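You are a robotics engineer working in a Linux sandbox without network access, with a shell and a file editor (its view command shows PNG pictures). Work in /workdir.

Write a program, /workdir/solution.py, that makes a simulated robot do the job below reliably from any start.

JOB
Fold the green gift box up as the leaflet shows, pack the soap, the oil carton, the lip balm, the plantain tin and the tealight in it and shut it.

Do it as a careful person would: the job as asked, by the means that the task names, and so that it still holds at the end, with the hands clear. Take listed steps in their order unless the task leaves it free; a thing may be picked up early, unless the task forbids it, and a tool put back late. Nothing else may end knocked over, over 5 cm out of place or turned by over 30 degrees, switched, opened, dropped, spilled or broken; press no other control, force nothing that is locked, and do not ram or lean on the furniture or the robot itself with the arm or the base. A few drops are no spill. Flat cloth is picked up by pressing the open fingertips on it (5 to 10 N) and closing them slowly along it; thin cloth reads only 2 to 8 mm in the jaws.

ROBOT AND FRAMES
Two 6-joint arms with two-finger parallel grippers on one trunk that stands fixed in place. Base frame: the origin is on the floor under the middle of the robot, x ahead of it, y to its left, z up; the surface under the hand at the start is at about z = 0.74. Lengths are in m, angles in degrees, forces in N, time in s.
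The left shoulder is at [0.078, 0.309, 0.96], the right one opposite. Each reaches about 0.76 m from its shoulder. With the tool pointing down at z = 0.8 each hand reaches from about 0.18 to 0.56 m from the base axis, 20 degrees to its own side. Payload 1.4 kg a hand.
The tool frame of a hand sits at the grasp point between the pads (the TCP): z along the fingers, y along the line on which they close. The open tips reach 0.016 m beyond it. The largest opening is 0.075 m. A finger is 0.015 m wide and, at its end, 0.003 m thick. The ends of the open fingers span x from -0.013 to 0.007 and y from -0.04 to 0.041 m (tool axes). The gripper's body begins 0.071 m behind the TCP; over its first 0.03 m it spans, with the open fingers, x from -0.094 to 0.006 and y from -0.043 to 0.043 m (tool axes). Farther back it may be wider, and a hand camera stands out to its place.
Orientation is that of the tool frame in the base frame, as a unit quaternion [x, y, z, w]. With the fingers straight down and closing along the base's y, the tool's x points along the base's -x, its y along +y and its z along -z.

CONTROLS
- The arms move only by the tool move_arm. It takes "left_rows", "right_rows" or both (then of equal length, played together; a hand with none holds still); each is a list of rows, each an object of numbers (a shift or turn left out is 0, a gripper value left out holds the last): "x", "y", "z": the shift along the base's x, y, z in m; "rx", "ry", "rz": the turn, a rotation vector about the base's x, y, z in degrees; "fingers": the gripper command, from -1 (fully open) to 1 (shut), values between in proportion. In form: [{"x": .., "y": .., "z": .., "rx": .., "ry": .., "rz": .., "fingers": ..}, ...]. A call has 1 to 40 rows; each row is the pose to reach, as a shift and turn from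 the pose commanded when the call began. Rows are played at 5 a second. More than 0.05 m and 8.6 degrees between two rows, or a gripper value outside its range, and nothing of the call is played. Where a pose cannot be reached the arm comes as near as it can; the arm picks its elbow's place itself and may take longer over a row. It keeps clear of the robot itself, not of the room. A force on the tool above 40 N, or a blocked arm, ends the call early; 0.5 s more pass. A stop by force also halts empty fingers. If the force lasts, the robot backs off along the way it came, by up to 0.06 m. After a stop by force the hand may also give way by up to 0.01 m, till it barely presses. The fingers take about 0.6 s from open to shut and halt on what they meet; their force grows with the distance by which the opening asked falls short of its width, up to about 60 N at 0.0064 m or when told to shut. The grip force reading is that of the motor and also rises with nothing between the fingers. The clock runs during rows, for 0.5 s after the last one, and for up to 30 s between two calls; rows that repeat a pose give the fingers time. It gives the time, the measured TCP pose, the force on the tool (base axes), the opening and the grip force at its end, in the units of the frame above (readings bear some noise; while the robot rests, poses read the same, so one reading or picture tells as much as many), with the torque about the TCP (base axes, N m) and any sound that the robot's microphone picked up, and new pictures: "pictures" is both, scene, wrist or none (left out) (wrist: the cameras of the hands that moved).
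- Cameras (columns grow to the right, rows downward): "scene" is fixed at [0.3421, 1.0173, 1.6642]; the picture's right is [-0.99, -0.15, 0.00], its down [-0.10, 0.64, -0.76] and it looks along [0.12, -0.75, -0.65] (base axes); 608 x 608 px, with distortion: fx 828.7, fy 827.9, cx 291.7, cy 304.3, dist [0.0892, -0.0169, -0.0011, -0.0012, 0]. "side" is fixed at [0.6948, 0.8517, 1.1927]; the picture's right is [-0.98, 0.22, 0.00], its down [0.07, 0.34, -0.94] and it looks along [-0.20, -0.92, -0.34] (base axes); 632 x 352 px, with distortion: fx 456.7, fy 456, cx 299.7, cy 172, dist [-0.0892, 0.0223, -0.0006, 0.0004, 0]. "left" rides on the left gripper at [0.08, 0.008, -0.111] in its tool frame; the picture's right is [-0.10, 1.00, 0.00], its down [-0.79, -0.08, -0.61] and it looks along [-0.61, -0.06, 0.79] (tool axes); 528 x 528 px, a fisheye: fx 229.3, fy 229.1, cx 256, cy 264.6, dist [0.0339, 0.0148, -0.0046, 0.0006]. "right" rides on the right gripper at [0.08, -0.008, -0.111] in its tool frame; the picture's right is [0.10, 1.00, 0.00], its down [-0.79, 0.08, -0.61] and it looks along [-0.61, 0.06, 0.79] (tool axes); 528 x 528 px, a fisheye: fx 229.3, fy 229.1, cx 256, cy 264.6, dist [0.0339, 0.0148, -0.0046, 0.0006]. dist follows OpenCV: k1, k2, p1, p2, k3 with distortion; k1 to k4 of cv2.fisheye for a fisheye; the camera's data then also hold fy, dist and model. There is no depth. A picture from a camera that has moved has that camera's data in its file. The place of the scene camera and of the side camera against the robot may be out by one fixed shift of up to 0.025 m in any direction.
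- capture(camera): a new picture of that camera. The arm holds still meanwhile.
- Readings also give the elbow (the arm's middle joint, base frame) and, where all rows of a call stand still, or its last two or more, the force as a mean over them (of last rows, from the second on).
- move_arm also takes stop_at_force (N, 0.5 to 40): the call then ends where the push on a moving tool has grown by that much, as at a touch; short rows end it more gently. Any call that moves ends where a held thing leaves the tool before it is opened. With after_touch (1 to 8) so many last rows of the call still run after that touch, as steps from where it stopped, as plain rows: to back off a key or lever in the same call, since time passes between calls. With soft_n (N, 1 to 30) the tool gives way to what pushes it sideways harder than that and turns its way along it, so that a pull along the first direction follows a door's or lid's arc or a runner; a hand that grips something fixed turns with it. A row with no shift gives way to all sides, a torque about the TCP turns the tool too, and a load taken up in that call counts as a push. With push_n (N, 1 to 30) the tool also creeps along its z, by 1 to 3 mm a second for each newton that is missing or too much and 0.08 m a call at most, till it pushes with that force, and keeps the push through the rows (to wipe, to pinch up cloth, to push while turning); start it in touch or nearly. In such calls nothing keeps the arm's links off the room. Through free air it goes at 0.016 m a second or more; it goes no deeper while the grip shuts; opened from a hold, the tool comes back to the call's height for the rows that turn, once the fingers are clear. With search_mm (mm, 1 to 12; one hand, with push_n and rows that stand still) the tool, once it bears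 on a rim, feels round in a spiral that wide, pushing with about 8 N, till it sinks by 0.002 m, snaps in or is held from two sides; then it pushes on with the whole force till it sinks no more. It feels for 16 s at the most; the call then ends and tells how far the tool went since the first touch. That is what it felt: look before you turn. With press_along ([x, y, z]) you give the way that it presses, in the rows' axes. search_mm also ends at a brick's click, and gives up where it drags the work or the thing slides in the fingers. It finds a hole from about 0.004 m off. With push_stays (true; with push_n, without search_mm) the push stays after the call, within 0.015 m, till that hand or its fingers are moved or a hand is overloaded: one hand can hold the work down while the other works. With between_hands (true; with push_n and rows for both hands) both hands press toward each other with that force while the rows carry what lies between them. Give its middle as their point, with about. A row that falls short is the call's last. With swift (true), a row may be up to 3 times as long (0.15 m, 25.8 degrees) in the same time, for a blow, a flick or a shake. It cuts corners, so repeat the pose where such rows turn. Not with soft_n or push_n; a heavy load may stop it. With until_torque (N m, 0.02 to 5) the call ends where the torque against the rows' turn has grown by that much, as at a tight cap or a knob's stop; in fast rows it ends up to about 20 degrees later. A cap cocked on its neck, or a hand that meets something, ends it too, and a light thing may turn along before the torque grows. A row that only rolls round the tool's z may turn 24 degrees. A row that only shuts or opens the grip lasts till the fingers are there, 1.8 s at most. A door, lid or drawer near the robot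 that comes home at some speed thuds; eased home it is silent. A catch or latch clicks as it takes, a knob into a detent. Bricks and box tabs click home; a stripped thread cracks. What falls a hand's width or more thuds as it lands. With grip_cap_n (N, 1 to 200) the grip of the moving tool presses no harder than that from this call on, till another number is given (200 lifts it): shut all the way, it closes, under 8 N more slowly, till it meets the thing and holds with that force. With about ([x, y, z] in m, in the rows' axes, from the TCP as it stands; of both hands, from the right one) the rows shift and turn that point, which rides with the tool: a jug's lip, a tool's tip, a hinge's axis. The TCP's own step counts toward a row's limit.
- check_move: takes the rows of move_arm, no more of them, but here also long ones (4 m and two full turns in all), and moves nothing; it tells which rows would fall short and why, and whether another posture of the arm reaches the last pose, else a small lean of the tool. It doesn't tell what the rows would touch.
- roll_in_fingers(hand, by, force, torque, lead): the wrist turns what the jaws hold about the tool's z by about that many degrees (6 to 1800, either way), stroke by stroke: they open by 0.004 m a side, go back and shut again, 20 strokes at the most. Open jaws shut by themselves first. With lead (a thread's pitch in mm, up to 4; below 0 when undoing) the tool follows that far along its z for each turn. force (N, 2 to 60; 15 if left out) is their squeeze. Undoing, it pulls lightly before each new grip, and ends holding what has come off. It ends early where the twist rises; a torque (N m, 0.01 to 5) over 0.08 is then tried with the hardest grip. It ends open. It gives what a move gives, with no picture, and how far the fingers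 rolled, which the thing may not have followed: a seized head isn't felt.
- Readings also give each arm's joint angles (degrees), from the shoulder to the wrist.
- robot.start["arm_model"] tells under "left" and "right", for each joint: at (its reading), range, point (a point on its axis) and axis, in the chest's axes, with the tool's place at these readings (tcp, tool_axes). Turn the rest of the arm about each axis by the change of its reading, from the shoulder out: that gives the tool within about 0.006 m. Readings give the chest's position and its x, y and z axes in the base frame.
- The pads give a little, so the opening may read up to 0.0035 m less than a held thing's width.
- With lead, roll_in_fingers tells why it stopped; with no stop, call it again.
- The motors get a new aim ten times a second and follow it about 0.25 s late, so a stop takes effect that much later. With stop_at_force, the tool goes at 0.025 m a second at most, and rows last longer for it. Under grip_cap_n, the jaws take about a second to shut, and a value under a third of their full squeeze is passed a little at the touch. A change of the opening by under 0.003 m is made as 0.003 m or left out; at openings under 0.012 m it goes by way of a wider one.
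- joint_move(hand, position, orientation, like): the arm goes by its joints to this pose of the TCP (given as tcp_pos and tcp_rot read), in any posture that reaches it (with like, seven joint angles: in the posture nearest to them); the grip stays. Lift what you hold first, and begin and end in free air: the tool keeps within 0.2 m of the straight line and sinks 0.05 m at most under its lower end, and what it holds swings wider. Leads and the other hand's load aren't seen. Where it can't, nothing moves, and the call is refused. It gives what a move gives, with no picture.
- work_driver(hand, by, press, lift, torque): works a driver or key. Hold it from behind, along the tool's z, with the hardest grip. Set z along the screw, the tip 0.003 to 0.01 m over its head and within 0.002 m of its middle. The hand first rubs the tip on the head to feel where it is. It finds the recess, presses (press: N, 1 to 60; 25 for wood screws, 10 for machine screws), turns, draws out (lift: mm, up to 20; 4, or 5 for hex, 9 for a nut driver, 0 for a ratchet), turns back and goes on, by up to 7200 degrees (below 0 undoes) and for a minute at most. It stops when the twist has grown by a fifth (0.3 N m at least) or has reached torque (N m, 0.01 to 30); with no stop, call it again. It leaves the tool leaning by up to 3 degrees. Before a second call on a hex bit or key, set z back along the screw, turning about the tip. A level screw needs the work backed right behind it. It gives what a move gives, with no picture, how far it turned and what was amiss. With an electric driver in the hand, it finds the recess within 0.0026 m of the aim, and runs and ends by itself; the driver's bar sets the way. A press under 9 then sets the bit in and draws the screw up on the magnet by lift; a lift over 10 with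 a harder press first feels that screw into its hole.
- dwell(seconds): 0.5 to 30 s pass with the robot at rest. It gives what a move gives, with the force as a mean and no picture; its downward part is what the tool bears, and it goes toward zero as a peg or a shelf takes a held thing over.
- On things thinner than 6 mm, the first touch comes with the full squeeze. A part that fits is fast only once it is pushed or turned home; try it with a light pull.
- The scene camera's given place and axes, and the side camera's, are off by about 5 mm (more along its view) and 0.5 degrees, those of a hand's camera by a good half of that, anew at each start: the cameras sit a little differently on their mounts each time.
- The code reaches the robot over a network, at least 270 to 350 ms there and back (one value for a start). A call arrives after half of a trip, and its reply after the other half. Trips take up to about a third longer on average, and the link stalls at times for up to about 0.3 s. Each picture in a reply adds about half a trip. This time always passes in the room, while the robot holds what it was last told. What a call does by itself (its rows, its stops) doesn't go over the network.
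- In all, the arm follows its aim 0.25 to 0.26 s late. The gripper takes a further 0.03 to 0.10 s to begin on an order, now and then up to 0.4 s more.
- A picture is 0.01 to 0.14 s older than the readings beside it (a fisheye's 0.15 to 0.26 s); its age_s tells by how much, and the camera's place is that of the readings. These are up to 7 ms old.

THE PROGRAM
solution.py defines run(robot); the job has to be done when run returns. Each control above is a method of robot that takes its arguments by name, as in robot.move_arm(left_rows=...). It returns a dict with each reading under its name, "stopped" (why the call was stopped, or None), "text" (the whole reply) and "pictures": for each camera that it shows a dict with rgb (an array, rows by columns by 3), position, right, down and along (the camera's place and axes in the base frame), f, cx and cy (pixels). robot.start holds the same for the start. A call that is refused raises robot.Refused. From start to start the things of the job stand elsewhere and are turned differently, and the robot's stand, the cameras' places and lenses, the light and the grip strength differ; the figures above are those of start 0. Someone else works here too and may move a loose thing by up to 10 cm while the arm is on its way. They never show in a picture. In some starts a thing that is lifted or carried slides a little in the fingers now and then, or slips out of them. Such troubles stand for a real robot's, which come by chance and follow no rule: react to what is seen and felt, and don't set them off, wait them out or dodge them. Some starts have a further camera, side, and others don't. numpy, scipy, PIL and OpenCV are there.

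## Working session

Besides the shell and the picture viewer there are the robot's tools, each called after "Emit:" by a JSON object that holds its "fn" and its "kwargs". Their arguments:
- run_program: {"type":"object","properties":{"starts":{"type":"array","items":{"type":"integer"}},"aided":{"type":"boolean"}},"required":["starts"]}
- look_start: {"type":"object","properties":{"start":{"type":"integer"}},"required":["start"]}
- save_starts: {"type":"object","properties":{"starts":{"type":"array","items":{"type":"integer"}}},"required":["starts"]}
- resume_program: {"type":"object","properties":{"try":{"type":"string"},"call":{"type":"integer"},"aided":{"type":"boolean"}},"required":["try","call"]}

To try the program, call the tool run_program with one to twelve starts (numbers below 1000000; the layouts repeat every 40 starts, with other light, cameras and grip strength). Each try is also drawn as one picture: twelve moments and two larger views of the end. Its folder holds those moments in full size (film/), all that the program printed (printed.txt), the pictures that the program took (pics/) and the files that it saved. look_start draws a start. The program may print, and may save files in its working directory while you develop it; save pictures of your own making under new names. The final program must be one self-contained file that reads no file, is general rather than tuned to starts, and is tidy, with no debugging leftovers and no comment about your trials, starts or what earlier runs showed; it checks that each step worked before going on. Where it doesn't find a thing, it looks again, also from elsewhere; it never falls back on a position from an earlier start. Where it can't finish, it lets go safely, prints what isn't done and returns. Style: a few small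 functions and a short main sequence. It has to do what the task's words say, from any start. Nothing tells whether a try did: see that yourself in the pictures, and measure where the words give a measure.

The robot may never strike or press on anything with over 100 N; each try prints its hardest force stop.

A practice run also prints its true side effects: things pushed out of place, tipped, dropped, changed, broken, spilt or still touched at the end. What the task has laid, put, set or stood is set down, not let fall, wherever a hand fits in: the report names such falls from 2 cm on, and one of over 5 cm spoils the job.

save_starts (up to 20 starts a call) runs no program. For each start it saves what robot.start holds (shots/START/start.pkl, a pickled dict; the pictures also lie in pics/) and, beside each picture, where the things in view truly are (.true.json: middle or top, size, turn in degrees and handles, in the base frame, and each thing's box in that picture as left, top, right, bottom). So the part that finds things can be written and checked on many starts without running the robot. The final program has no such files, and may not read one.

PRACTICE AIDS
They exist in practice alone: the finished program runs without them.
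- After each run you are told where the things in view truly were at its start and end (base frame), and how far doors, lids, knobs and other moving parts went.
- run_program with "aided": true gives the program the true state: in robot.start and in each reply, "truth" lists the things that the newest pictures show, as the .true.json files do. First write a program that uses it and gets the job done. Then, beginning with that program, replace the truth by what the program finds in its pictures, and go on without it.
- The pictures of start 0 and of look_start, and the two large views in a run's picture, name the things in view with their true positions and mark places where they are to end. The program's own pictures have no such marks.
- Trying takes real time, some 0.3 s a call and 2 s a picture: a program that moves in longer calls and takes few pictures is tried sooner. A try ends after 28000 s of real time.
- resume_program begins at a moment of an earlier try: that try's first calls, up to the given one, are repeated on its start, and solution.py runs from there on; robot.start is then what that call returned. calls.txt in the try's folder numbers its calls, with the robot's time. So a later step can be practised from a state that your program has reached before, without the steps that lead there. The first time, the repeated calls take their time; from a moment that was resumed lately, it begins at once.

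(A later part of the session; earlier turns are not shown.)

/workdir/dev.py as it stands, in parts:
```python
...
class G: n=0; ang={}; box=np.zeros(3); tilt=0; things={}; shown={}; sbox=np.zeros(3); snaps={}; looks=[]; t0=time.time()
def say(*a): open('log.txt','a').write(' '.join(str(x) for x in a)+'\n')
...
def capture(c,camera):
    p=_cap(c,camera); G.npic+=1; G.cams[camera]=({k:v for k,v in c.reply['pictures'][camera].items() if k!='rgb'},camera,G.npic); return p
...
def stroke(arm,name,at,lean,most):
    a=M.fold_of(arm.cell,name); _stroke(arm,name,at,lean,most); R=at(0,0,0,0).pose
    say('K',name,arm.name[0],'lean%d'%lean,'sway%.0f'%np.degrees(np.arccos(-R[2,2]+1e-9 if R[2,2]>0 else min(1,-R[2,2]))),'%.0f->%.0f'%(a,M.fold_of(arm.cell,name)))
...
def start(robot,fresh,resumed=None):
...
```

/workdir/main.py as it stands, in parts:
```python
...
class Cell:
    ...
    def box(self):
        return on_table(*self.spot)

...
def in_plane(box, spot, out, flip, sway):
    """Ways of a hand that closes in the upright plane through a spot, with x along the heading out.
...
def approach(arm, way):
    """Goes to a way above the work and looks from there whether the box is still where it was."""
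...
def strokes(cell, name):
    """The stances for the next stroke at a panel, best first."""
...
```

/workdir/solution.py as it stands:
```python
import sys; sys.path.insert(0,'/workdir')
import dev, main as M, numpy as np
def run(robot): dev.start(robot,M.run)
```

```bash
cd /workdir; cat src/4_plan.py src/6_pack.py; cat dev.py
```

```text
# ---------------------------------------------------------------- choosing postures

# The arm as balls: link, middle, radius.
BALLS = [(1, (0, 0, 130), 45), (2, (30, 0, 40), 50), (2, (110, 0, 60), 40), (2, (180, 0, 60), 40),
         (3, (0, 0, 0), 65), (3, (0, 0, -37), 65), (4, (0, 0, 0), 65), (5, (-44, 0, -110), 35),
         (5, (-70, 25, -70), 25), (5, (-70, -25, -70), 25), (5, (-15, 25, -70), 25), (5, (-15, -25, -70), 25),
         (5, (30, 0, -120), 15), (5, (80, 0, -115), 25)]
FINGER_BALLS = (-3, 8, 6), (-12, -18, 12), (-12, -45, 16), (-60, -45, 16)
TRUNK = 145
INNER, OUTER = -1, 1

# A way to do a step: the hand, the poses it passes, a penalty, and the values that define it.
Option = namedtuple("Option", "hand ways cost style")


def hand_points(width):
    """The corners of the fingers' bases, of the gripper and its camera, and last the two fingertips."""
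    return np.array([(x, g * (width / 2 + 26), -55) for g in (1, -1) for x in (6, -88)]
                    + [(x, y, -71) for x in (-94, 6) for y in (-43, 43)]
                    + [(100, 0, -100), (0, width / 2, 16), (0, -width / 2, 16)])


def gap(A, B):
    return (np.linalg.norm(A[:, None, :3] - B[:, :3], axis=2) - A[:, 3:] - B[:, 3]).min()


def room(hand, ways):
    """The least margin of the ways to the joints' ends, the table and the trunk, and the balls they sweep."""
    margin, swept = np.inf, []
    for way in ways:
        q, reserve = joints_for(hand, way.pose)
        if reserve < 0:
            return reserve, None
        frames = links(hand, q)
        fingers = [(5, (x, g * (way.width / 2 + r), z), r) for g in (1, -1) for x, z, r in FINGER_BALLS]
        balls = np.array([(*carry(frames[k], p), r) for k, p, r in BALLS + fingers])
        high = balls[4:][balls[4:, 2] > TABLE + 90]
        margin = min(margin, 2 * reserve, (high[:, 0] - high[:, 3]).min(initial=np.inf) - TRUNK,
                     carry(way.pose, hand_points(way.width)[:-2])[:, 2].min() - TABLE - 5)
        swept.append(balls)
    return margin, np.vstack(swept)


def obstacles(cell, without=()):
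    """The raised panels' edges and the things on the table, as balls."""
    edges = cell.edges([name for name in without if name in PANELS])[::2]
    balls = [(*p, -13) for p in edges[edges[:, 2] > TABLE + 8]]
    balls += [(*p, -4) for thing in cell.things if thing.name not in without for p in thing.rim()]
    return np.array(balls + [(0, 0, 0, 0)])


def ranked(options, in_the_way=None):
    """The options that can be done, best first, each with its score and the balls it sweeps."""
    found = []
    for option in options:
        margin, balls = room(option.hand, option.ways)
        if margin > 0 and in_the_way is not None:
            margin = min(margin, gap(balls, in_the_way))
        if margin > 0:
            found.append((min(margin, 28) - option.cost, option, balls))
    return sorted(found, key=lambda entry: -entry[0])


def pointing(point, R, force=0):
    """The way with the shut fingertips on a point, pressing down."""
    return Way(pose(point - R @ TIP, R), 0, push(R @ TIP, [0, 0, -force]))


def holds(cell, hand, spots):
    """Options for pinning the blank down with the shut fingers."""
    for spot, tilt, turn, roll in product(spots, (0, 15, 30, 42), (-35, 0, 35), (-60, 0, 60)):
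        point = carry(cell.box(), [*spot, CARD])
        x, y, _ = point - shoulder(hand)
        R = rz(atan(y, x) + turn) @ ry(-tilt) @ rz(roll) @ DOWN
        cost = 0.05 * abs(tilt - 15) + 0.02 * (abs(roll) + abs(turn)) + 0.2 * max(0, 300 - np.hypot(x, y))
        if point[0] > cell.table_edge + 20:
            yield Option(hand, [pointing(point, R)], cost, (spot, R))


def best_pair(cell, options, spots):
    """The best option for the work together with a hold for the other hand, and their score."""
    best, in_the_way, found = (-np.inf, None, None), obstacles(cell), {}
    for score, work, balls in ranked(options):
        if score <= best[0]:
            break
        if work.hand not in found:
            found[work.hand] = ranked(holds(cell, -work.hand, spots), in_the_way)
        for hold_score, hold, hold_balls in found[work.hand]:
            if min(score - hold.cost, hold_score - work.cost) > best[0]:
                apart = gap(balls, hold_balls) - 22
                total = min(score - hold.cost, hold_score - work.cost, apart - work.cost - hold.cost)
                if apart > 0 and total > best[0]:
                    best = total, work, hold
    return best


def in_plane(box, spot, out, flip, sway):
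    """Ways of a hand that closes in the upright plane through a spot, with x along the heading out.

    Each puts one fingertip at (x, z) with the tool leaning inward; inner and outer are the
    forces (outward, downward) that the two fingertips put on the work.
    """
    plane = box @ pose([*spot, 0], rz(out))

    def at(x, z, lean, width, tip=INNER, inner=(0, 0), outer=(0, 0), ask=None):
        R = plane[:3, :3] @ ry(-lean) @ rx(sway) @ rz(90 * flip) @ DOWN
        levers = {g: R @ (TIP - [0, flip * g * width / 2, 0]) for g in (INNER, 0, OUTER)}
        load = sum(push(levers[g], plane[:3, :3] @ [f[0], 0, -f[1]]) for g, f in ((INNER, inner), (OUTER, outer)))
        return Way(pose(carry(plane, [x, 0, z]) - levers[tip], R), width if ask is None else ask, load)

    return at


def on_panel(box, name, point, along, flip):
    """Ways with the fingertips on both faces of a panel at a point, pointing along a heading in it."""
    def at(angles, width, back=0):
        R = rz(along) @ np.array([[0, 0, 1], [-flip, 0, 0], [0, -flip, 0]])
        grasp = pose([*point, CARD / 2] - R @ (TIP + [0, 0, back]), R)
        return Way(box @ panel_poses(angles)[INDEX[name]] @ grasp, width)

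    return at


def stances(sways=range(-40, 41, 10)):
    return [(hand, flip, sway) for hand, flip, sway in product(NAME, (1, -1), sways) if sway * flip > -25]


# ---------------------------------------------------------------- packing

GRIP = 15


def things_to_pack():
    """Each with its colour, its length, width and height, and its place in the box."""
    return [Thing("soap", "yellow", (70, 44, 21), (48, 17)),
            Thing("oil carton", "purple", (84, 23, 22), (42, -31)),
            Thing("lip balm", "pink", (74, 23, 22), (-46, -31)),
            Thing("plantain tin", "blue", (40, 40, 19), (-63, 17)),
            Thing("tealight", "yellow", (38, 38, 17), (-15, 17))]


def notice(thing, views, floor=0):
    """Updates a thing's place from the best of some pictures, if one shows it. Near hand cameras count most."""
    seen = [(fit - picture.fisheye * (np.linalg.norm(camera[:2, 3] - spot[:2]) / 1200 - 0.2), fit, spot)
            for picture, camera in views for fit, spot in thing.sightings(picture, camera, floor)]
    seen = [entry for entry in seen if min(entry[:2]) > 0.6]
    if seen:
        thing.spot = max(seen, key=lambda entry: entry[0])[2]
    return bool(seen)


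def search(cell, things):
    """Looks for things, from more places if need be."""
    for x, y in ((280, 450), (380, 300), (420, 480), (360, 120)):
        cell.park()
        views = []
        for hand, arm in cell.arms.items():
            arm.travel(Way(pose([x, -y * hand, 960], rz(-30 * hand) @ DOWN), OPEN))
            views += cell.look(arm)
            arm.park()
        things = [thing for thing in things if not notice(thing, views)]
        if not things:
            return
    raise Failed(f"the {things[0].name} is nowhere to be seen")


def grip_at(spot, sway):
    """Ways that have the pads round a thing at a spot, some height above it."""
    at = in_plane(on_table(*spot), (0, 0), 90, -1, sway)
    return lambda height, width: Way(at(0, 11 + height, 0, width, 0).pose @ pose([0, 0, 8]), width)


def best_grip(cell, thing, goal):
    """The hand, the turn of the grip on the thing and the tool's sway that suit both its place and its goal."""
    turns = range(0, 360, 20) if thing.round else (0, 180)
    options = [Option(hand, [grip_at(spot, sway)(height, thing.width + room_) for height in (0, 70)
                             for spot, room_ in ((thing.spot + [0, 0, turn], 20), (goal, 8))],
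                      0.3 * abs(sway) + 0.03 * abs((thing.spot[2] + turn - goal[2] + 180) % 360 - 180), (turn, sway))
               for hand, turn, sway in product(NAME, turns, range(-30, 31, 10))]
    found = ranked(options, obstacles(cell, [thing.name])) or ranked(options)
    return found[0][1] if found else None


def holding(arm, thing):
    return abs(arm.width() - thing.width + 1) < 5


def take(cell, thing, goal):
    """Picks a thing up. Returns the arm and the tool's sway."""
    for _ in range(6):
        option, planned = best_grip(cell, thing, goal), thing.spot
        if not option:
            raise Failed(f"the {thing.name} is out of reach")
        arm, (turn, sway), wide = cell.arms[option.hand], option.style, thing.width + 20
        cell.arms[-arm.hand].park()
        arm.travel(grip_at(planned + [0, 0, turn], sway)(65, OPEN))
        if not notice(thing, cell.look(arm)[1:]):
            search(cell, [thing])
            continue
        turned = 0 if thing.round else (thing.spot[2] - planned[2] + 90) % 180 - 90
        if np.linalg.norm((thing.spot - planned)[:2]) > 20 or abs(turned) > 15:
            continue
        at = grip_at([*thing.spot[:2], planned[2] + turn + turned], sway)
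        arm.move(at(50, wide), at(28, wide), step=12)
        arm.settle()
        arm.move(at(0, wide), step=8)
        arm.settle()
        arm.move(at(0, thing.width), at(0, 0), wait=2, cap=GRIP)
        arm.move(at(30, 0), step=10, cap=GRIP)
        if holding(arm, thing):
            return arm, sway
        arm.move(at(0, 0), at(0, wide), at(40, wide), step=10, cap=GRIP)
    raise Failed(f"the {thing.name} cannot be picked up")


def bring(cell, thing, goal, floor):
    """Carries a thing to the spot that goal gives, sets it down and looks where it is."""
    arm, sway = take(cell, thing, goal())
    arm.travel(grip_at(goal(), sway)(70, 0), cap=GRIP)
    cell.look(arm)
    at, wide = grip_at(goal(), sway), thing.width + 9
    if holding(arm, thing):
        arm.move(at(floor + 28, 0), step=12, cap=GRIP)
        arm.settle(2, cap=GRIP)
        arm.move(at(floor - 1, 0), step=6, wait=1, cap=GRIP)
        arm.settle(cap=GRIP)
        arm.move(at(floor - 1, wide), at(floor + 26, wide), at(70, wide), step=10, cap=GRIP)
    arm.move(at(70, OPEN))
    if not notice(thing, cell.look(arm)[1:], floor):
        search(cell, [thing])


def distance(A, B):
    return np.linalg.norm(A[:, None, :2] - B[:, :2], axis=2).min()


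def clear_way(cell, stations):
    """Sets aside the things that the blank would meet on its way through some spots."""
    def in_the_way(thing, spot, margin):
        return distance(thing.rim(spot), swept) < margin - 25 or distance(thing.rim(spot), stays) < margin

    route = [cell.spot, *stations]
    swept = np.vstack([carry(on_table(*spot), EDGE) for a, b in zip(route, route[1:]) for spot in np.linspace(a, b, 6)])
    stays = np.vstack([carry(on_table(*spot), EDGE) for spot in stations])
    ys = [thing.spot[1] for thing in cell.things]
    grid = np.mgrid[cell.table_edge + 60:550:15, min(ys) - 60:max(ys) + 30:15].reshape(2, -1).T
    for thing in sorted(cell.things, key=lambda thing: -abs(thing.spot[1])):
        for _ in attempts(f"the {thing.name} is in the way", 3, lambda: not in_the_way(thing, thing.spot, 28)):
            others = np.vstack([other.rim() for other in cell.things if other is not thing])
            spots = (np.array([x, y, yaw]) for x, y in sorted(grid, key=lambda p: np.hypot(*(p - thing.spot[:2])))
                     for yaw in (thing.spot[2], 0))
            free = next((spot for spot in spots if not in_the_way(thing, spot, 42)
                         and distance(thing.rim(spot), others) > 28 and best_grip(cell, thing, spot)), None)
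            if free is None:
                break
            bring(cell, thing, lambda: free, 0)


def is_packed(cell, thing):
    u, v, _ = carry(np.linalg.inv(cell.box()), thing.rim()).T
    return abs(u).max() < 99 and -66 < v.min() and v.max() < 56


def pack(cell, thing):
    def slot():
        return np.array([*carry(cell.box(), [*thing.slot, 0])[:2], cell.spot[2]])

    for _ in attempts(f"the {thing.name} is not in the box", 4, lambda: is_packed(cell, thing)):
        bring(cell, thing, slot, CARD)
    cell.things.remove(thing)


"""development hooks round main.py: log, snapshots"""
import main as M, numpy as np, sys, pickle, glob, copy, traceback, time, cv2
np.set_printoptions(precision=1,suppress=True,linewidth=220)
TRUE={'front wall':'front','wall top':'top','inner wall':'inner','back wall':'back','lid':'lid','lid flap':'flap'}
for s,n in (('left','far'),('right','near')): TRUE.update({s+' side':n+' side',s+' front ear':n+' front ear',s+' back ear':n+' back ear',s+' lid wing':n+' wing'})
SHORT={n:(''.join(w[0] for w in n.split()) if ' ' in n else n) for n in TRUE.values()}
class G: n=0; ang={}; box=np.zeros(3); tilt=0; things={}; shown={}; sbox=np.zeros(3); snaps={}; looks=[]; t0=time.time()
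def say(*a): open('log.txt','a').write(' '.join(str(x) for x in a)+'\n')
def I(v): return '('+' '.join('%.0f'%x for x in v)+')'
def truth(r):
    for t in r.get('truth',[]):
        n=t['name'].replace('green gift box','').strip()
        if n in TRUE and 'now' in t: G.ang[TRUE[n]]=t['now']
        elif n=='': G.box=np.array([t['centre'][0]*1e3,t['centre'][1]*1e3,t['yaw']%360-180]); G.tilt=t['tilt']
        elif 'centre' in t: G.things[n]=t
def where():
    f=sys._getframe(2); out=[]
    while f:
        if f.f_code.co_filename.endswith(('main.py','solution.py','exp.py')) and f.f_code.co_name not in ('play','call','capture','run'): out.append(f.f_code.co_name)
        f=f.f_back
    return '<'.join(out[:2])
def changes():
    o=''
    if (abs(G.box-G.sbox)>[1.5,1.5,.8]).any(): o+=' box'+I(G.box); G.sbox=G.box
    if G.tilt>1: o+=' tilt%.0f'%G.tilt
    for k,v in G.ang.items():
        if abs(v-G.shown.get(k,0))>2: o+=' %s=%.0f'%(SHORT[k],v); G.shown[k]=v
    return o
_call=M.Cell.call
def call(c,control,**a):
    r=_call(c,control,**a); G.n+=1; truth(r)
    if control=='move_arm':
        arm=c.arms[M.LEFT if 'left_rows' in a else M.RIGHT]; tip=M.carry(np.linalg.inv(c.box())@arm.where(),M.TIP)
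        ex=' '.join(l for l in r['text'].split('\n') if l.startswith('heard'))+(' STOP '+r['stopped'][:45] if r['stopped'] else '')+(' REACH '+r['text'][r['text'].index('out of reach')-60:][:160] if 'out of reach' in r['text'] else '')
        say('m',G.n,'t%d'%r['time'],where(),arm.name[0],I(tip),'e'+I(arm.miss(arm.way.pose)),'w%.0f'%arm.width(),'g%.0f'%r[arm.name+'_gripper_force'],changes(),ex)
    return r
M.Cell.call=call
def state(c):
    d={k:v for k,v in c.__dict__.items() if k not in ('robot','reply','arms')}
    return copy.deepcopy((d,{h:{k:v for k,v in a.__dict__.items() if k!='cell'} for h,a in c.arms.items()}))
def snap(c): G.snaps[G.n]=(c.reply['time'],c.reply['left_tcp_pos'],c.reply['right_tcp_pos'],state(c))
_look=M.Cell.look
def look(c,arm=None,*loose):
    before=state(c); out=_look(c,arm,*loose); inv=np.linalg.inv
    G.looks.append(dict(n=G.n,before=before,hand=arm and arm.hand,loose=loose,reply={k:v for k,v in c.reply.items() if k not in ('pictures','truth')},ang=dict(G.ang),box=G.box,cams=[G.cams[k] for k in ['scene']+([arm.name] if arm else [])]))
    bad=' '.join('%s:%.0f/%.0f'%(SHORT[k],v,G.ang[k]) for k,v in c.angles.items() if k in G.ang and abs(v-G.ang[k])>3.5)
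    say('L',G.n,where(),arm.name[0] if arm else '-',c.support,'d'+str(c.spot-G.box) if G.ang else I(c.spot),'err',arm.error if arm else '','BAD '+bad if bad else '',changes(),
        '' if G.ang else ' '.join('%s~%.0f'%(SHORT[k],c.angles[k]) for g in loose for k in g)); return out
M.Cell.look=look
_back=M.Cell.back_off
def back_off(c): say('B',G.n,traceback.format_exc()[-120:].replace('\n','|')); _back(c)
M.Cell.back_off=back_off
_cap=M.Cell.capture; G.cams={}; G.npic=0
def capture(c,camera):
    p=_cap(c,camera); G.npic+=1; G.cams[camera]=({k:v for k,v in c.reply['pictures'][camera].items() if k!='rgb'},camera,G.npic); return p
M.Cell.capture=capture
_move=M.Arm.move
def move(a,*w,**k): _move(a,*w,**k); snap(a.cell)
M.Arm.move=move
def step(name):
    f=getattr(M,name)
    def g(c,*a,**k):
        n=G.n; out=f(c,*a,**k)
        if G.n==n: return out
        c.call('dwell',seconds=.5); snap(c)
        say('S',G.n,'t%d'%c.reply['time'],name,*[getattr(x,'name',x) for x in a][:1],'box'+I(G.box if G.ang else c.spot),' '.join('%s=%.0f'%(SHORT[k],v) for k,v in (G.ang or c.angles).items() if abs(v)>2)); return out
    setattr(M,name,g)
for n in ('survey','clear_way','crease','slide','turn_ear','lock_front','raise_back','pack','shut'): step(n)
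_notice=M.notice
def notice(t,views,floor=0):
    ok=_notice(t,views,floor); tr=G.things.get(t.name)
    say('N',t.name,ok,I(t.spot) if ok else '','true'+I([*np.array(tr['centre'])*1e3,(tr['yaw'])%180-90,tr['tilt']]) if tr else ''); return ok
M.notice=notice
_pair=M.best_pair
def best_pair(*a):
    s,w,h=_pair(*a); say('P',round(s) if w else None,w and (w.hand,np.round(w.style).tolist(),h.style[0])); return s,w,h
M.best_pair=best_pair
_stroke=M.stroke
def stroke(arm,name,at,lean,most):
    a=M.fold_of(arm.cell,name); _stroke(arm,name,at,lean,most); R=at(0,0,0,0).pose
    say('K',name,arm.name[0],'lean%d'%lean,'sway%.0f'%np.degrees(np.arccos(-R[2,2]+1e-9 if R[2,2]>0 else min(1,-R[2,2]))),'%.0f->%.0f'%(a,M.fold_of(arm.cell,name)))
M.stroke=stroke
def start(robot,fresh,resumed=None):
    truth(robot.start)
    try:
        if robot.start['time']==0: fresh(robot)
        else:
            for f in sorted(glob.glob('/workdir/runs/*/cell.pkl'))[::-1]:
                hit=[(n,v) for n,v in pickle.load(open(f,'rb')).items() if v[0]==robot.start['time'] and np.allclose([v[1],v[2]],[robot.start['left_tcp_pos'],robot.start['right_tcp_pos']],atol=3e-4)]
                if hit: break
            else: raise Exception('no snapshot')
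            G.n,(_,_,_,(d,arms))=hit[-1]; c=M.Cell.__new__(M.Cell); c.__dict__.update(d,robot=robot,reply=robot.start,arms={})
            for h,a in arms.items(): c.arms[h]=M.Arm.__new__(M.Arm); c.arms[h].__dict__.update(a,cell=c)
            say('resumed',f,G.n); resumed(c)
    except Exception: say('X',traceback.format_exc()[-420:].replace('\n','|'))
    finally: pickle.dump(G.snaps,open('cell.pkl','wb')); pickle.dump(G.looks,open('looks.pkl','wb')); say('wall',round(time.time()-G.t0))
```

```bash
cd /workdir; sed -n 150,244p src/1_base.py; cat /tmp/t2.py; cat /tmp/q1.py; ls runs | tail
```

```text
# ---------------------------------------------------------------- the blank

CARD = 2.8
Panel = namedtuple("Panel", "parent hinge out outline")


def lay_out():
    """The flat blank: each panel's parent, a point on its crease, its way from there, its outline."""
    def across(parent, v, out, half):
        return Panel(parent, (0, v), out, np.array(half + [(-a, b) for a, b in half[::-1]]))

    panels = {
        "floor": across(None, 0, 90, [(101.5, 66.5), (101.5, -66.5)]),
        "front": across("floor", 66.5, 90, [(100.3, 115.5), (100.3, 66.5)]),
        "top": across("front", 115.5, 90, [(97.5, 122.4), (97.5, 115.5)]),
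        "inner": across("top", 122.4, 90, [(37, 169.5), (38, 172.5), (71, 172.5), (72, 169.5),
                                           (94.6, 169.5), (97.5, 122.4)]),
        "back": across("floor", -66.5, -90, [(100.3, -66.5), (100.3, -115.7)]),
        "lid": across("back", -115.7, -90, [(97, -115.7), (97, -238.6)]),
        "flap": across("lid", -238.6, -90, [(90.5, -238.6), (79.8, -276)]),
    }
    for g, end in ((-1, "near"), (1, "far")):
        for name, parent, hinge, out, outline in (
            ("side", "floor", (101.5, 0), 90 - 90 * g,
             [(101.5, 63.2), (149.1, 63.2), (149.1, -63.2), (101.5, -63.2)]),
            ("front ear", end + " side", (101.5, 63.2), 90,
             [(103, 123.3), (137.7, 123.3), (147.3, 103), (147.4, 63.2), (103, 63.2)]),
            ("back ear", end + " side", (101.5, -63.2), -90,
             [(103, -63.2), (147.4, -63.2), (147.3, -97), (138, -117.1), (103, -117.1)]),
            ("wing", "lid", (97, -190), 90 - 90 * g,
             [(97, -119.8), (110.6, -125.8), (120.8, -136.4), (130.4, -151.7), (136.9, -167),
              (136.9, -213), (97, -229)]),
        ):
            panels[f"{end} {name}"] = Panel(parent, (g * hinge[0], hinge[1]), out,
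                                            np.array(outline)[::g] * [g, 1])
    return panels


PANELS = lay_out()
INDEX = {name: k for k, name in enumerate(PANELS)}


@lru_cache(1000)
def bend(name, angle):
    panel = PANELS[name]
    turn, hinge = rz(panel.out) @ ry(-angle) @ rz(-panel.out), np.array([*panel.hinge, CARD / 2])
    return pose(hinge - turn @ hinge, turn)


def panel_poses(angles):
    """Where the panels are in the box's frame, as moves from their places in the flat blank."""
    poses = [np.eye(4)]
    for name, panel in list(PANELS.items())[1:]:
        poses.append(poses[INDEX[panel.parent]] @ bend(name, angles.get(name, 0)))
    return np.array(poses)


def with_children(names):
    found = set(names)
    for name, panel in PANELS.items():
        if panel.parent in found:
            found.add(name)
    return sorted(INDEX[name] for name in found)


def sides_of(outline):
    """The start, the run and the outward normal of each side of a clockwise outline."""
    runs = np.roll(outline, -1, 0) - outline
    return zip(outline, runs, runs[:, ::-1] * [-1, 1] / np.linalg.norm(runs, axis=1)[:, None])


def edge_points(step=4):
    rows = [(*(start + run * (i + 0.5) / n), 0, *normal, 0, k)
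            for k, panel in enumerate(PANELS.values()) for start, run, normal in sides_of(panel.outline)
            for n in [int(np.linalg.norm(run) / step)] if n > 1 for i in range(n)]
    rows = np.array(rows)
    return rows[:, :3], rows[:, 3:6], rows[:, 6].astype(int)


def bounds(outline):
    """The planes round a panel as rows (normal, distance); its two faces come first."""
    hull = cv2.convexHull(np.float32(outline), clockwise=True)[:, 0]
    rim = [(*normal, 0, normal @ start) for start, _, normal in sides_of(hull)]
    return np.array([(0, 0, 1, CARD), (0, 0, -1, 0), *rim])


EDGE, EDGE_NORMAL, EDGE_PANEL = edge_points()
BOUNDS = [bounds(panel.outline) for panel in PANELS.values()]


def place(poses, panels, points):
    """Points of the flat blank, each carried by the pose of its panel."""
    return np.einsum("nij,nj->ni", poses[panels, :3, :3], points) + poses[panels, :3, 3]


import sys; sys.path.insert(0,'/workdir')
import main as M, numpy as np
np.set_printoptions(precision=1,suppress=True,linewidth=220)
def mk(spot,angles={},edge=0):
    c=M.Cell.__new__(M.Cell); c.spot=np.array(spot,float); c.angles={**dict.fromkeys(list(M.PANELS)[1:],0.),**angles}; c.things=[]; c.table_edge=edge; return c
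def top(c,name,lean=45):
    f=M.strokes(c,name); return '%3.0f%s%+03d:%d'%(f[0][0],'lr'[f[0][1].hand>0],f[0][1].style[0][3],f[0][1].style[1]) if f else '   -   '
import json
LAY=[]
for s in range(40):
    T={}
    for c in ('scene','left','right','side'):
        try:
            for t in json.load(open(f'/workdir/shots/{s}/pics/000_{c}.true.json'))['things']: T[t['name']]=t
        except FileNotFoundError: pass
    LAY.append(T)
SPOT=[(T['green gift box']['centre'][0]*1e3,T['green gift box']['centre'][1]*1e3,T['green gift box']['yaw']%360-180) for T in LAY]
exec(open('/tmp/t2.py').read())
from itertools import product
for lean in (50,57):
    M.SIZES['side']=(47.6,40,(lean,))
    print('lean',lean)
    for x in (370,400,420,460):
        print(x,[top(mk((x,0,0),{'near side':70}),'near side'),top(mk((x,0,0),{'near side':84,'far side':70}),'far side'),top(mk((x,0,0),{'near side':70,'far side':84}),'near side')])
A={'near side':85,'far side':85,**{f'{a} {b} ear':82 for a in('near','far') for b in('front','back')},'top':75,'front':25}
for x in (370,385):
  c=mk((x,0,0),A)
  opts=[]
  for (hand,flip,sway),u in product(M.stances(range(-20,21,10)),(-20,0,20)):
        at,raising,rolling=M.roll_ways(c,u,flip,sway)
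        opts.append(M.Option(hand,[raising(25,out=15),raising(90),rolling(95),at(68,14,0,34,M.OUTER)],0.4*abs(sway)+0.1*abs(u),(u,flip,sway)))
  for v in (-55,-40,-30,-20,-10):
    s,w,h=M.best_pair(c,opts,[(u,v) for u in (-70,-50,0,50,70)]); print(x,v,round(s) if w else None,w and (w.hand,w.style,h.style[0],np.round(h.style[1][:,2],2)))
A.update(front=90,top=86,inner=93,flap=58,**{'near wing':86,'far wing':86})
for x,y in product((370,400,430,460),(0,35,70)):
    c=mk((x,y,0),A)
    o=[M.Option(hand,[down[0],down[1],*swing[2::2]],0.3*abs(sway),(flip,sway)) for hand,flip,sway in M.stances(range(-20,21,10)) for down,swing,_ in [M.lead_ways(c,flip,sway)]]
    r=M.ranked(o); s,w,h=M.lead_pair(c); print(x,y,[(round(a),b.hand,b.style) for a,b,_ in r[:2]],round(s) if w else None,w and h.style[0])
070_start15
070_start25
071_start15
071_start23
071_start28
071_start34
072_start28
073_start28
074_start24
074_start34
```

```bash
cd /workdir; cat lg.py; N=074 W=170 python3 lg.py . 34 320-372; echo; N=074 W=170 python3 lg.py . 34 440-476
```

```text
"""lg.py REGEX [starts] [from-to]: lines of the newest run's logs"""
import sys,glob,re,os
n=os.environ.get("N") or sorted(glob.glob("/workdir/runs/*"))[-1].split("/")[-1][:3]
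for d in sorted(glob.glob(f'/workdir/runs/{n}_*')):
    if len(sys.argv)>2 and sys.argv[2] and d.split('start')[-1] not in sys.argv[2].split(','): continue
    print('==',d[14:]); a,b=map(int,sys.argv[3].split('-')) if len(sys.argv)>3 else (0,9999); k=0
    for l in open(d+'/log.txt'):
        m=re.match(r'[mLS] (\d+)',l); k=int(m.group(1)) if m else k
        if re.search(sys.argv[1],l) and a<=k<=b: print(re.sub(r'\s+',' ',l).replace('[ ','[').replace(' ]',']')[:int(os.environ.get('W',170))])
== 074_start34
S 320 t734 crease front box(369 -5 -1) nbe=81 nfe=82 ns=82 top=89 front=27 fbe=80 fs=83 ffe=82 
P 25 (-1, [0, -1, 0], (0, -55)) 
m 321 t739 move<travel r (-86 -449 204) e(3 3 -0) w75 g0 
m 322 t744 move<travel r (-12 -62 68) e(12 7 12) w0 g41 
L 325 approach<pin r [157, 200] d[-0.5 -0.3 0.5] err [0.1 -0.7 1.4 0. 1.8 0.6] BAD ffe:90/82 
m 326 t751 move<pin r (-3 -54 3) e(3 -1 0) w0 g41 box(377 4 -1) 
m 327 t755 move<travel l (-9 107 73) e(9 -2 4) w75 g0 
L 330 approach<lock_front l [79, 200] d[0.4 -1.4 0.5] err [-0.2 -0.2 -0.1 -0.1 0.4 0.] BAD ffe:90/82 
m 331 t760 move<lock_front l (-3 102 38) e(3 -2 3) w75 g0 box(379 5 -1) 
m 332 t761 settle<lock_front l (5 100 42) e(-5 -0 -1) w75 g0 
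m 333 t763 move<guide l (-0 73 35) e(0 -1 1) w75 g0 
m 334 t764 move<guide l (-2 63 42) e(2 -1 1) w75 g0 front=40 
m 335 t765 move<guide l (-2 57 50) e(3 -1 -0) w75 g0 front=51 
m 336 t767 move<guide l (-2 53 52) e(4 -3 0) w75 g1 front=57 
m 337 t768 move<guide l (-2 48 54) e(5 -3 -0) w75 g0 nfe=88 top=87 front=68 ffe=87 
m 338 t769 move<guide l (-2 42 55) e(6 -1 -4) w75 g0 nfe=99 top=81 front=80 ffe=98 
m 339 t770 move<guide l (-1 37 55) e(6 2 -7) w75 g0 nfe=110 top=76 front=90 ffe=108 
m 340 t772 move<guide l (-2 42 49) e(7 3 -7) w61 g1 
m 341 t773 move<guide l (-2 50 41) e(8 3 -8) w43 g2 ns=86 top=80 inner=3 
m 342 t774 move<guide l (-1 51 37) e(8 3 -6) w40 g0 nfe=108 ns=90 top=90 
m 343 t776 move<guide l (-1 51 38) e(9 3 -10) w37 g4 top=92 STOP stopped in row 2 (left hand): the held thing 
m 344 t778 after_stop<move r (-10 -61 3) e(0 -3 0) w0 g41 
m 345 t780 move<guide l (-1 52 36) e(9 3 -8) w37 g2 ffe=106 
m 346 t781 move<guide l (-1 52 38) e(9 4 -13) w34 g13 inner=7 
m 347 t783 move<guide l (-1 51 39) e(10 6 -20) w32 g17 nfe=105 inner=10 
m 348 t784 move<guide l (-1 51 40) e(10 9 -27) w31 g25 top=90 inner=12 
m 349 t786 move<guide l (-1 51 41) e(9 12 -32) w30 g26 inner=17 ffe=104 
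m 350 t787 move<lock_front l (0 49 41) e(-0 4 -27) w35 g5 nfe=102 
m 351 t789 settle<lock_front l (-0 50 40) e(0 3 -26) w35 g4 inner=20 
m 352 t790 settle<lock_front l (1 52 3) e(-1 1 11) w34 g0 nfe=91 top=99 inner=51 ffe=91 STOP stopped in row 2 (left hand): the force on th 
m 353 t793 after_stop<settle r (-9 -61 2) e(-1 -3 1) w0 g40 
B 353 on the tool passed its limit at 40 N (the readings are from after the stop); the commanded pose is now the measured one| 
m 354 t794 move<back_off l (1 50 4) e(-0 1 0) w50 g1 inner=38 
m 355 t796 move<rise l (3 47 43) e(-2 4 21) w51 g15 box(381 9 0) tilt12 back=12 top=81 front=81 
m 357 t798 move<back_off r (-7 -55 5) e(-3 -9 -2) w0 g40 tilt13 
m 358 t801 move<rise r (-8 -57 67) e(-2 -7 -4) w0 g40 box(378 12 0) tilt12 back=4 top=77 inner=42 
m 360 t806 move<travel l (-104 448 205) e(4 -2 -1) w75 g0 box(378 -3 1) nfe=82 back=0 ns=82 front=52 inner=25 
m 361 t811 move<travel r (-93 -456 202) e(-0 0 2) w74 g0 
L 362 back_off<run_step - [178] d[0.3 -0.2 -0.6] err BAD front:25/52 top:91/77 inner:-0/25 
P 25 (-1, [0, -1, 0], (0, -55)) 
m 363 t817 move<travel r (-14 -61 71) e(14 7 9) w0 g44 
L 366 approach<pin r [158, 127] d[0.6 0.3 -0.7] err [-0. -0.6 1.2 0.1 1.6 0.8] BAD front:25/52 top:91/77 inner:-0/25 
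m 367 t824 move<pin r (-5 -56 2) e(5 1 1) w0 g44 box(379 1 1) 
m 368 t827 move<travel l (-10 106 74) e(10 0 3) w75 g0 ffe=83 
L 371 approach<lock_front l [58, 133] d[1.4 -21.4 -0.2] err [-0.9 0.3 -0. -0.4 -0.6 -0.4] BAD front:27/52 top:91/77 inner:-0/25 ffe:89/83 
m 372 t832 move<lock_front l (-5 100 39) e(5 0 2) w75 g0 

== 074_start34
m 440 t959 move<guide l (-0 67 37) e(2 -5 7) w75 g0 
m 441 t961 move<guide l (-0 65 43) e(2 -10 10) w75 g1 tilt3 back=3 
m 442 t962 move<guide l (-0 62 46) e(2 -17 14) w75 g0 tilt4 
m 443 t963 move<guide l (-0 60 48) e(2 -25 17) w75 g0 tilt5 back=5 ns=87 front=87 
m 444 t965 move<guide l (-0 58 45) e(2 -31 18) w75 g0 tilt5 nfe=94 front=91 ffe=94 
m 445 t966 move<guide l (-0 57 43) e(2 -33 18) w75 g0 tilt4 
m 446 t967 move<guide l (0 63 34) e(1 -35 22) w62 g6 box(391 17 1) tilt2 back=2 
m 447 t968 move<guide l (1 70 24) e(0 -35 25) w44 g5 box(392 15 1) 
m 448 t970 move<guide l (0 70 23) e(0 -35 25) w42 g4 top=78 inner=49 
m 449 t971 move<guide l (1 75 19) e(-0 -40 27) w36 g2 nfe=89 top=85 front=87 inner=53 ffe=89 STOP stopped in row 2 (left hand): the held thing 
m 450 t973 after_stop<move r (-9 -31 2) e(1 -2 1) w0 g44 
m 451 t975 move<guide l (-0 72 19) e(1 -37 27) w37 g3 
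m 452 t977 move<guide l (-0 74 17) e(1 -37 27) w32 g4 top=88 inner=58 
m 453 t978 move<guide l (0 77 15) e(0 -39 27) w28 g2 inner=63 STOP stopped in row 2 (left hand): the held thing 
m 454 t980 after_stop<move r (-8 -30 2) e(-0 -3 1) w0 g44 
m 455 t982 move<guide l (-1 74 15) e(1 -36 26) w28 g4 top=90 
m 456 t984 move<guide l (-0 79 15) e(1 -39 24) w24 g2 ns=89 top=93 inner=66 STOP stopped in row 2 (left hand): the held thing 
m 457 t986 after_stop<move r (-8 -30 2) e(-0 -3 1) w0 g44 
m 458 t988 move<guide l (-1 75 16) e(2 -36 23) w24 g5 inner=64 
m 459 t989 move<guide l (-1 76 22) e(2 -34 16) w22 g13 tilt3 
m 460 t991 move<lock_front l (-2 73 16) e(2 -20 -2) w34 g3 front=90 inner=54 
m 461 t992 settle<lock_front l (-2 72 16) e(2 -19 -2) w35 g4 
m 462 t993 settle<lock_front l (-4 71 12) e(4 -18 2) w35 g6 
m 463 t995 move<lock_front l (-2 82 18) e(2 -26 -4) w13 g30 tilt2 top=69 inner=105 
m 464 t998 move<lock_front l (-2 84 15) e(2 -21 -1) w9 g53 top=74 
m 465 t1000 move<lock_front l (-5 76 10) e(5 -13 4) w30 g2 top=84 inner=95 heard: click, click 
m 466 t1002 move<lock_front l (4 61 86) e(-4 2 -1) w30 g0 box(394 14 1) 
L 470 lock_front<run_step l [153, 137] d[0.8 -1. -0.5] err [-0.2 0.3 -0.3 -0.4 0.6 0.3] BAD nfe:82/90 fs:93/89 
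m 471 t1010 move<travel l (-111 441 205) e(1 -2 -1) w75 g0 
m 472 t1013 move<rise r (-8 -55 66) e(-3 -5 -3) w0 g44 box(392 14 1) 
m 473 t1018 move<travel r (-122 -467 199) e(4 4 5) w75 g0 
S 475 t1020 lock_front box(392 14 1) nbe=81 nfe=90 ns=89 top=86 front=89 inner=93 fbe=80 fs=90 ffe=90 
m 476 t1026 move<travel r (108 -191 70) e(1 1 0) w75 g0 
```

```bash
cd /workdir; N=074 W=170 python3 lg.py . 24 384-430; grep -n "def shut" -A60 steps.py | cut -c1-220 | head -90
```

```text
== 074_start24
S 384 t889 crease front box(380 -15 -1) nfe=83 fbe=81 nbe=81 ns=82 fs=82 inner=12 top=82 front=20 ffe=82 
P 25 (-1, [0, -1, 0], (0, -55)) 
m 385 t894 move<travel r (-92 -439 203) e(3 2 1) w75 g0 
m 386 t900 move<travel r (-13 -61 69) e(13 5 11) w0 g46 
L 389 approach<pin r [178, 205] d[-1.5 -1.2 0.] err [-0.4 -0.2 0.8 -1. -0.5 2.1] BAD top:96/82 inner:-2/12 nfe:89/83 ffe:87/82 
m 390 t907 move<pin r (-3 -52 3) e(3 -3 -0) w0 g46 box(389 -5 -1) 
m 391 t910 move<travel l (-9 107 69) e(9 -0 4) w75 g0 
L 394 approach<lock_front l [151, 190] d[-0.9 -1.7 -0.] err [-0.3 0.1 -0.6 0.2 -0.9 -0.8] BAD top:95/82 inner:-3/12 nfe:89/82 ffe:87/82 
m 395 t915 move<lock_front l (-2 105 33) e(2 -4 3) w75 g0 
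m 396 t916 settle<lock_front l (0 101 36) e(-0 0 1) w75 g0 
m 397 t918 move<guide l (-4 75 31) e(4 -2 3) w75 g0 
m 398 t919 move<guide l (-1 68 38) e(3 -5 3) w75 g1 front=31 
m 399 t921 move<guide l (-1 55 49) e(4 -1 2) w75 g2 tilt2 front=46 
m 400 t922 move<guide l (-1 52 52) e(5 -3 2) w75 g2 tilt3 back=3 front=49 
m 401 t923 move<guide l (-2 50 53) e(5 -6 3) w75 g2 tilt4 
m 402 t925 move<guide l (-2 46 50) e(6 -7 4) w75 g2 tilt3 front=56 
m 403 t926 move<guide l (-2 45 49) e(7 -10 4) w75 g2 tilt3 
m 404 t927 move<guide l (-2 47 42) e(8 -10 7) w62 g3 nfe=85 ns=82 front=66 ffe=85 
m 405 t929 move<guide l (-1 56 32) e(8 -13 12) w52 g28 box(391 -5 -1) back=0 ns=88 inner=20 top=91 front=52 
m 406 t930 move<guide l (-1 54 31) e(9 -14 15) w52 g27 nfe=90 front=55 ffe=90 
m 407 t931 move<guide l (-2 53 31) e(10 -14 16) w52 g25 nfe=96 inner=25 front=58 ffe=96 
m 408 t933 move<guide l (-1 51 33) e(10 -10 11) w51 g28 tilt2 back=2 nfe=113 inner=31 top=84 front=61 ffe=113 
m 409 t934 move<guide l (-2 49 36) e(12 -6 6) w51 g26 tilt4 nfe=124 inner=36 top=79 front=64 ffe=125 
m 410 t935 move<guide l (-2 47 37) e(13 -0 -0) w51 g26 box(391 -5 -2) tilt5 back=5 nfe=129 ns=91 front=66 ffe=129 
m 411 t936 move<guide l (-2 48 37) e(14 6 -6) w51 g26 tilt5 
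m 412 t938 move<lock_front l (-1 52 24) e(1 1 -10) w52 g32 tilt2 back=2 nfe=132 front=71 ffe=132 
m 413 t939 settle<lock_front l (-1 51 20) e(1 2 -6) w45 g58 inner=105 top=6 front=79 
m 414 t941 settle<lock_front l (1 54 20) e(-1 -1 -6) w45 g58 
m 415 t943 move<lock_front l (1 54 21) e(-1 2 -7) w45 g57 
m 416 t946 move<lock_front l (-1 60 18) e(1 3 -4) w45 g57 nfe=102 inner=107 top=14 front=69 ffe=102 
m 417 t947 move<lock_front l (-0 60 19) e(1 3 -5) w45 g57 
m 418 t949 move<lock_front l (-1 55 71) e(1 8 14) w45 g57 box(392 -6 0) tilt22 back=22 nfe=85 ns=87 top=11 front=50 ffe=85 
L 421 lock_front<run_step l [89, 92] d[-1.3 3.6 -0.2] err [-0.3 0.7 -0.8 -0.1 -1.1 -0.3] BAD front:69/50 top:65/11 inner:20/107 back:-0/22 ns:82/87 nfe:89/85 tilt22 
m 422 t957 move<travel l (-113 456 207) e(3 -3 -3) w75 g0 box(392 -1 0) back=6 nfe=83 ns=84 front=43 
m 423 t960 move<rise r (-8 -61 71) e(-5 -7 -8) w0 g46 inner=63 
m 424 t965 move<travel r (-109 -448 201) e(1 -1 3) w75 g0 top=29 
P 25 (-1, [0, -1, 0], (0, -55)) 
m 425 t969 move<travel r (-14 -60 69) e(14 5 11) w0 g41 
L 428 approach<pin r [82, 110] d[-2. -2.7 -0.6] err [-0.3 1.5 0.2 -1.3 -0.8 2.3] BAD front:68/43 top:64/29 inner:19/63 back:0/6 nfe:89/83 
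m 429 t976 move<pin r (-6 -59 -6) e(6 4 9) w0 g41 
m 430 t980 move<travel l (-10 91 89) e(10 -0 3) w75 g0 
499:def shut(b,h='right'):
500-    o=OTHER[h]; B=b.B.copy()
501-    def at(th,lid=0,back=0,N=0,s=.105,lean=None):
502-        lean=np.interp(lid,[30,90],[45,25]) if lean is None else lean
503-        return finger(B,-90,1,0)(on({'back':th,'lid':lid},'lid',0,-.1157-s,-back),-lean,0,1,(0,0,-N))
504-    say('room',sweep(h,[at(30,back=.03),at(90),at(90,45),at(90,90)])[0])
505-    th=b.ang['back']; T=at(th-6,back=.025,s=.14)
506-    travel(b,h,(pose([0,-.03,.02])@T[0],0,T[2]),.18,hold=1); b.run(h,T,at(th-6,back=.02),step=.015,hold=1); tell(b,h,'behind')
507-    for part in (((45,0),(60,0)),((75,0),(90,5)),((92,15),(92,30))): b.run(h,*[at(*p) for p in part],step=.015,hold=2,pic='scene'); tell(b,h,'push')
508-    release(b,o,.06); T=b.goal[o]; b.run(o,Way(pose([0,.06,0])@T,0),hold=0)
509-    def tuck(v,z): return finger(B,90,-1,0)((0,v,z),-40,0,-1)
510-    b.run(o,tuck(.095,.075),hold=0); b.settle(o,1)
511-    for part in (((91,45),(91,58)),((91,66),)): b.run(h,*[at(*p) for p in part],step=.01,hold=1); b.settle(h,1); tell(b,h,'down')
512-    b.run(o,tuck(.07,.072),tuck(.052,.072),step=.008,hold=1); b.settle(o,2); b.cap('scene'); tell(b,o,'tuck')
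513-    for l in (72,78): b.run(h,at(91,l,N=2),step=.006,hold=1); b.settle(h,1); tell(b,h,'down')
514-    b.run(o,tuck(.09,.08),hold=0); park(b,o,.08)
515-    for l,N in ((84,3),(90,5),(90,12)): b.run(h,at(91,l,N=N),step=.006,hold=2); tell(b,h,'down')
516-    release(b,h,.08); park(b,h,.12); b.cap('scene'); tell(b,h,'end'); b.note(b.robot.dwell(seconds=10)); b.cap('scene'); tell(b,h,'end')
517-def lid_way(B):
518-    def at(th,lid=0,back=0,N=0,s=.065,H=0):
519-        lean=np.interp(lid,[30,90],[48,25])
520-        return finger(B,-90,1,0)(on({'back':th,'lid':lid},'lid',0,-.1157-s,-back),-lean,0,1,(0,H,-N))
521-    return at
522:def shut(b,h='right'):
523-    o=OTHER[h]; at=lid_way(b.B.copy())
524-    b.run(h,at(85,10,s=.1),at(70,5,s=.1),at(50,5,s=.1,back=.015),at(45,5,s=.09,back=.03),step=.015,hold=1); tell(b,h,'rest')
525-    release(b,o,.08)
526-    def tuck(v,z,N=0): return finger(b.B,90,-1,0)((0,v,z),-42,0,-1,(0,0,-N))
527-    b.run(o,tuck(.063,.09),tuck(.063,.075),hold=2,pic='wrist'); see(b,o); b.run(o,tuck(.062,.06),step=.008,hold=0); b.settle(o,1)
528-    b.run(o,tuck(.062,.056),*[tuck(.062,.053,n) for n in (0,2,5,9,14)],hold=1); tell(b,o,'ridge'); at=lid_way(b.B.copy())
529-    for part in (((55,5),(70,10)),((85,15),(90,30,0,1)),((91,40,0,2),(91,50,0,3)),((91,56,0,3),(91,62,0,3.5))): b.run(h,*[at(*p,H=2) for p in part],step=.01,hold=2,pic='scene'); tell(b,h,'push')
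530-    b.settle(h,1); tell(b,h,'set')
531-    b.run(o,tuck(.062,.053,5),tuck(.062,.053),tuck(.07,.058),tuck(.085,.068),tuck(.085,.078),step=.008,hold=1); tell(b,o,'off')
532-    b.run(o,tuck(.07,.078),tuck(.052,.076),step=.008,hold=1); b.settle(o,2); b.cap('scene'); tell(b,o,'tuck')
533-    for l in (70,78): b.run(h,at(91,l,N=4),step=.006,hold=1); b.settle(h,1); tell(b,h,'down')
534-    b.run(o,tuck(.09,.08),hold=0); park(b,o,.08)
535-    for l,N in ((84,5),(90,7),(90,14)): b.run(h,at(91,l,N=N),step=.006,hold=2); tell(b,h,'down')
536-    release(b,h,.08); tell(b,h,'up'); park(b,h,.12); b.cap('scene'); tell(b,h,'end'); b.note(b.robot.dwell(seconds=10)); b.cap('scene'); tell(b,h,'end')
537:def shut(b,h='right'):
538-    o=OTHER[h]; at=lid_way(b.B.copy())
539-    def tuck(v,z,N=0): return finger(b.B,90,-1,0)((0,v,z),-42,0,-1,(0,-N,0))
540-    b.run(o,tuck(.046,.074,2),step=.008,hold=1); b.settle(o,2); tell(b,o,'tuck')
541-    for l in (72,78): b.run(h,at(91,l,N=5),step=.006,hold=2); tell(b,h,'down')
542-    b.run(o,tuck(.09,.08),hold=0); park(b,o,.08)
543-    for l,N in ((84,6),(90,8),(90,14)): b.run(h,at(91,l,N=N),step=.006,hold=2); tell(b,h,'down')
544-    b.cap('scene')
545-    b.run(h,at(90,90,N=5),at(90,90),at(90,85),at(90,75),at(90,60),hold=2); tell(b,h,'up'); park(b,h,.16); b.cap('scene'); tell(b,h,'end'); b.note(b.robot.dwell(seconds=10)); b.cap('scene'); tell(b,h,'end')
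```

```bash
cd /workdir; N=074 W=150 python3 lg.py '^[SK]' 34,24 0-390; ls runs/074_start34; sed -n 1,5p runs/074_start34/calls.txt
```

```text
== 074_start24
S 13 t22 survey box(398 -106 -24) 
S 38 t69 clear_way [array([420, 0, 0]), array([370, 0, 0]), array([400, 0, 0])] box(398 -106 -24) 
K near side r lean45 sway0 0->1 
K near side r lean45 sway0 1->6 
K near side r lean45 sway0 6->6 
K near side r lean45 sway0 6->23 
K near side r lean45 sway10 23->68 
K near side r lean45 sway10 68->85 
S 108 t235 crease near side box(396 -111 -23) ns=84 
S 121 t264 slide [370 0 0] box(371 3 0) ns=84 
K far side l lean45 sway20 -0->3 
K far side l lean45 sway30 3->11 
K far side l lean45 sway10 10->31 
K far side l lean45 sway10 31->84 
S 174 t376 crease far side box(372 -3 0) ns=83 fs=83 
S 196 t438 turn_ear far front ear box(374 -2 0) ns=83 fs=83 ffe=82 
S 215 t489 turn_ear near front ear box(374 -2 0) nfe=83 ns=83 fs=83 ffe=82 
S 235 t543 turn_ear far back ear box(374 -4 -1) nfe=83 fbe=82 ns=83 fs=83 ffe=82 
S 254 t596 turn_ear near back ear box(374 -4 -1) nfe=82 fbe=82 nbe=82 ns=82 fs=83 ffe=82 
K top l lean55 sway10 -0->0 
K top l lean55 sway10 0->1 
K top l lean55 sway10 1->0 
K top l lean55 sway20 -0->0 
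K top l lean55 sway20 0->8 
K top l lean55 sway20 8->14 
K top r lean46 sway10 14->28 
K top r lean46 sway10 28->75 
K top r lean46 sway10 75->94 
S 358 t832 crease top box(377 -3 -1) nfe=83 fbe=81 nbe=81 ns=82 fs=82 inner=13 top=81 ffe=82 
K front r lean46 sway0 0->6 
K front r lean46 sway0 6->18 
S 384 t889 crease front box(380 -15 -1) nfe=83 fbe=81 nbe=81 ns=82 fs=82 inner=12 top=82 front=20 ffe=82 
== 074_start34
S 13 t22 survey box(405 19 -13) 
S 38 t67 clear_way [array([420, 0, 0]), array([370, 0, 0]), array([400, 0, 0])] box(405 19 -13) 
K near side r lean45 sway10 0->18 
K near side r lean45 sway20 19->39 
K near side r lean45 sway20 39->84 
S 77 t158 crease near side box(413 9 -12) ns=82 
S 90 t186 slide [370 0 0] box(368 3 0) ns=82 
K far side l lean45 sway20 -0->2 
K far side l lean45 sway20 2->20 
K far side l lean45 sway10 20->40 
K far side l lean45 sway10 40->87 
S 139 t292 crease far side box(369 -4 0) ns=81 fs=84 
S 161 t353 turn_ear far front ear box(374 0 0) ns=81 fs=83 ffe=82 
S 180 t405 turn_ear near front ear box(373 0 0) nfe=82 ns=82 fs=83 ffe=82 
S 200 t460 turn_ear far back ear box(374 -3 -1) nfe=82 ns=82 fbe=82 fs=84 ffe=82 
S 219 t512 turn_ear near back ear box(374 -3 -1) nbe=82 nfe=82 ns=82 fbe=81 fs=84 ffe=82 
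K top l lean55 sway10 -0->10 
K top r lean55 sway10 10->11 
K top r lean46 sway10 11->24 
K top r lean46 sway10 24->70 
K top r lean46 sway10 70->94 
S 276 t637 crease top box(380 -4 -1) nbe=81 nfe=82 ns=81 top=92 fbe=81 fs=83 ffe=82 
K front r lean46 sway0 -0->14 
S 304 t695 slide [370 0 0] box(366 1 0) nbe=81 nfe=82 ns=82 top=93 front=15 fbe=80 fs=84 ffe=82 
K front r lean46 sway0 14->25 
S 320 t734 crease front box(369 -5 -1) nbe=81 nfe=82 ns=82 top=89 front=27 fbe=80 fs=83 ffe=82 
calls.txt
cell.pkl
film
film.png
log.txt
looks.pkl
pics
printed.txt
solution.py
1 3.8 s move_arm
2 8.3 s move_arm
3 8.6 s capture
4 9.5 s capture
5 11.5 s move_arm
```

```bash
cd /workdir; cat > solution.py <<'E'
import sys; sys.path.insert(0,'/workdir')
import dev, main as M, numpy as np
def go(c):
    call=c.call
    for secs in (3,):
        def longer(control,**a):
            if control=='dwell' and a['seconds']>5:
                for k in range(secs): r=call('dwell',seconds=30); dev.say('hold',k,dev.G.ang.get('far side'))
                return r
            return call(control,**a)
        c.call=longer
        f=M.strokes(c,'far side'); o=f[0][1]; arm=c.arms[o.hand]
        M.approach(arm,M.in_plane(c.box(),*o.style[0])(-25,70,0,75))
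        del c.call
        snap=dev.snap; dev.snap=lambda c:None; st=dev.state; dev.state=lambda c:None
        c.call=longer
        M.stroke(arm,'far side',M.in_plane(c.box(),*o.style[0]),o.style[1],165)
        del c.call
        for k in range(2): c.call('dwell',seconds=20); c.capture('scene'); dev.say('after',dev.G.ang.get('far side'))
def run(robot): dev.start(robot,M.run,go)
E
```

```text
(no output)
```

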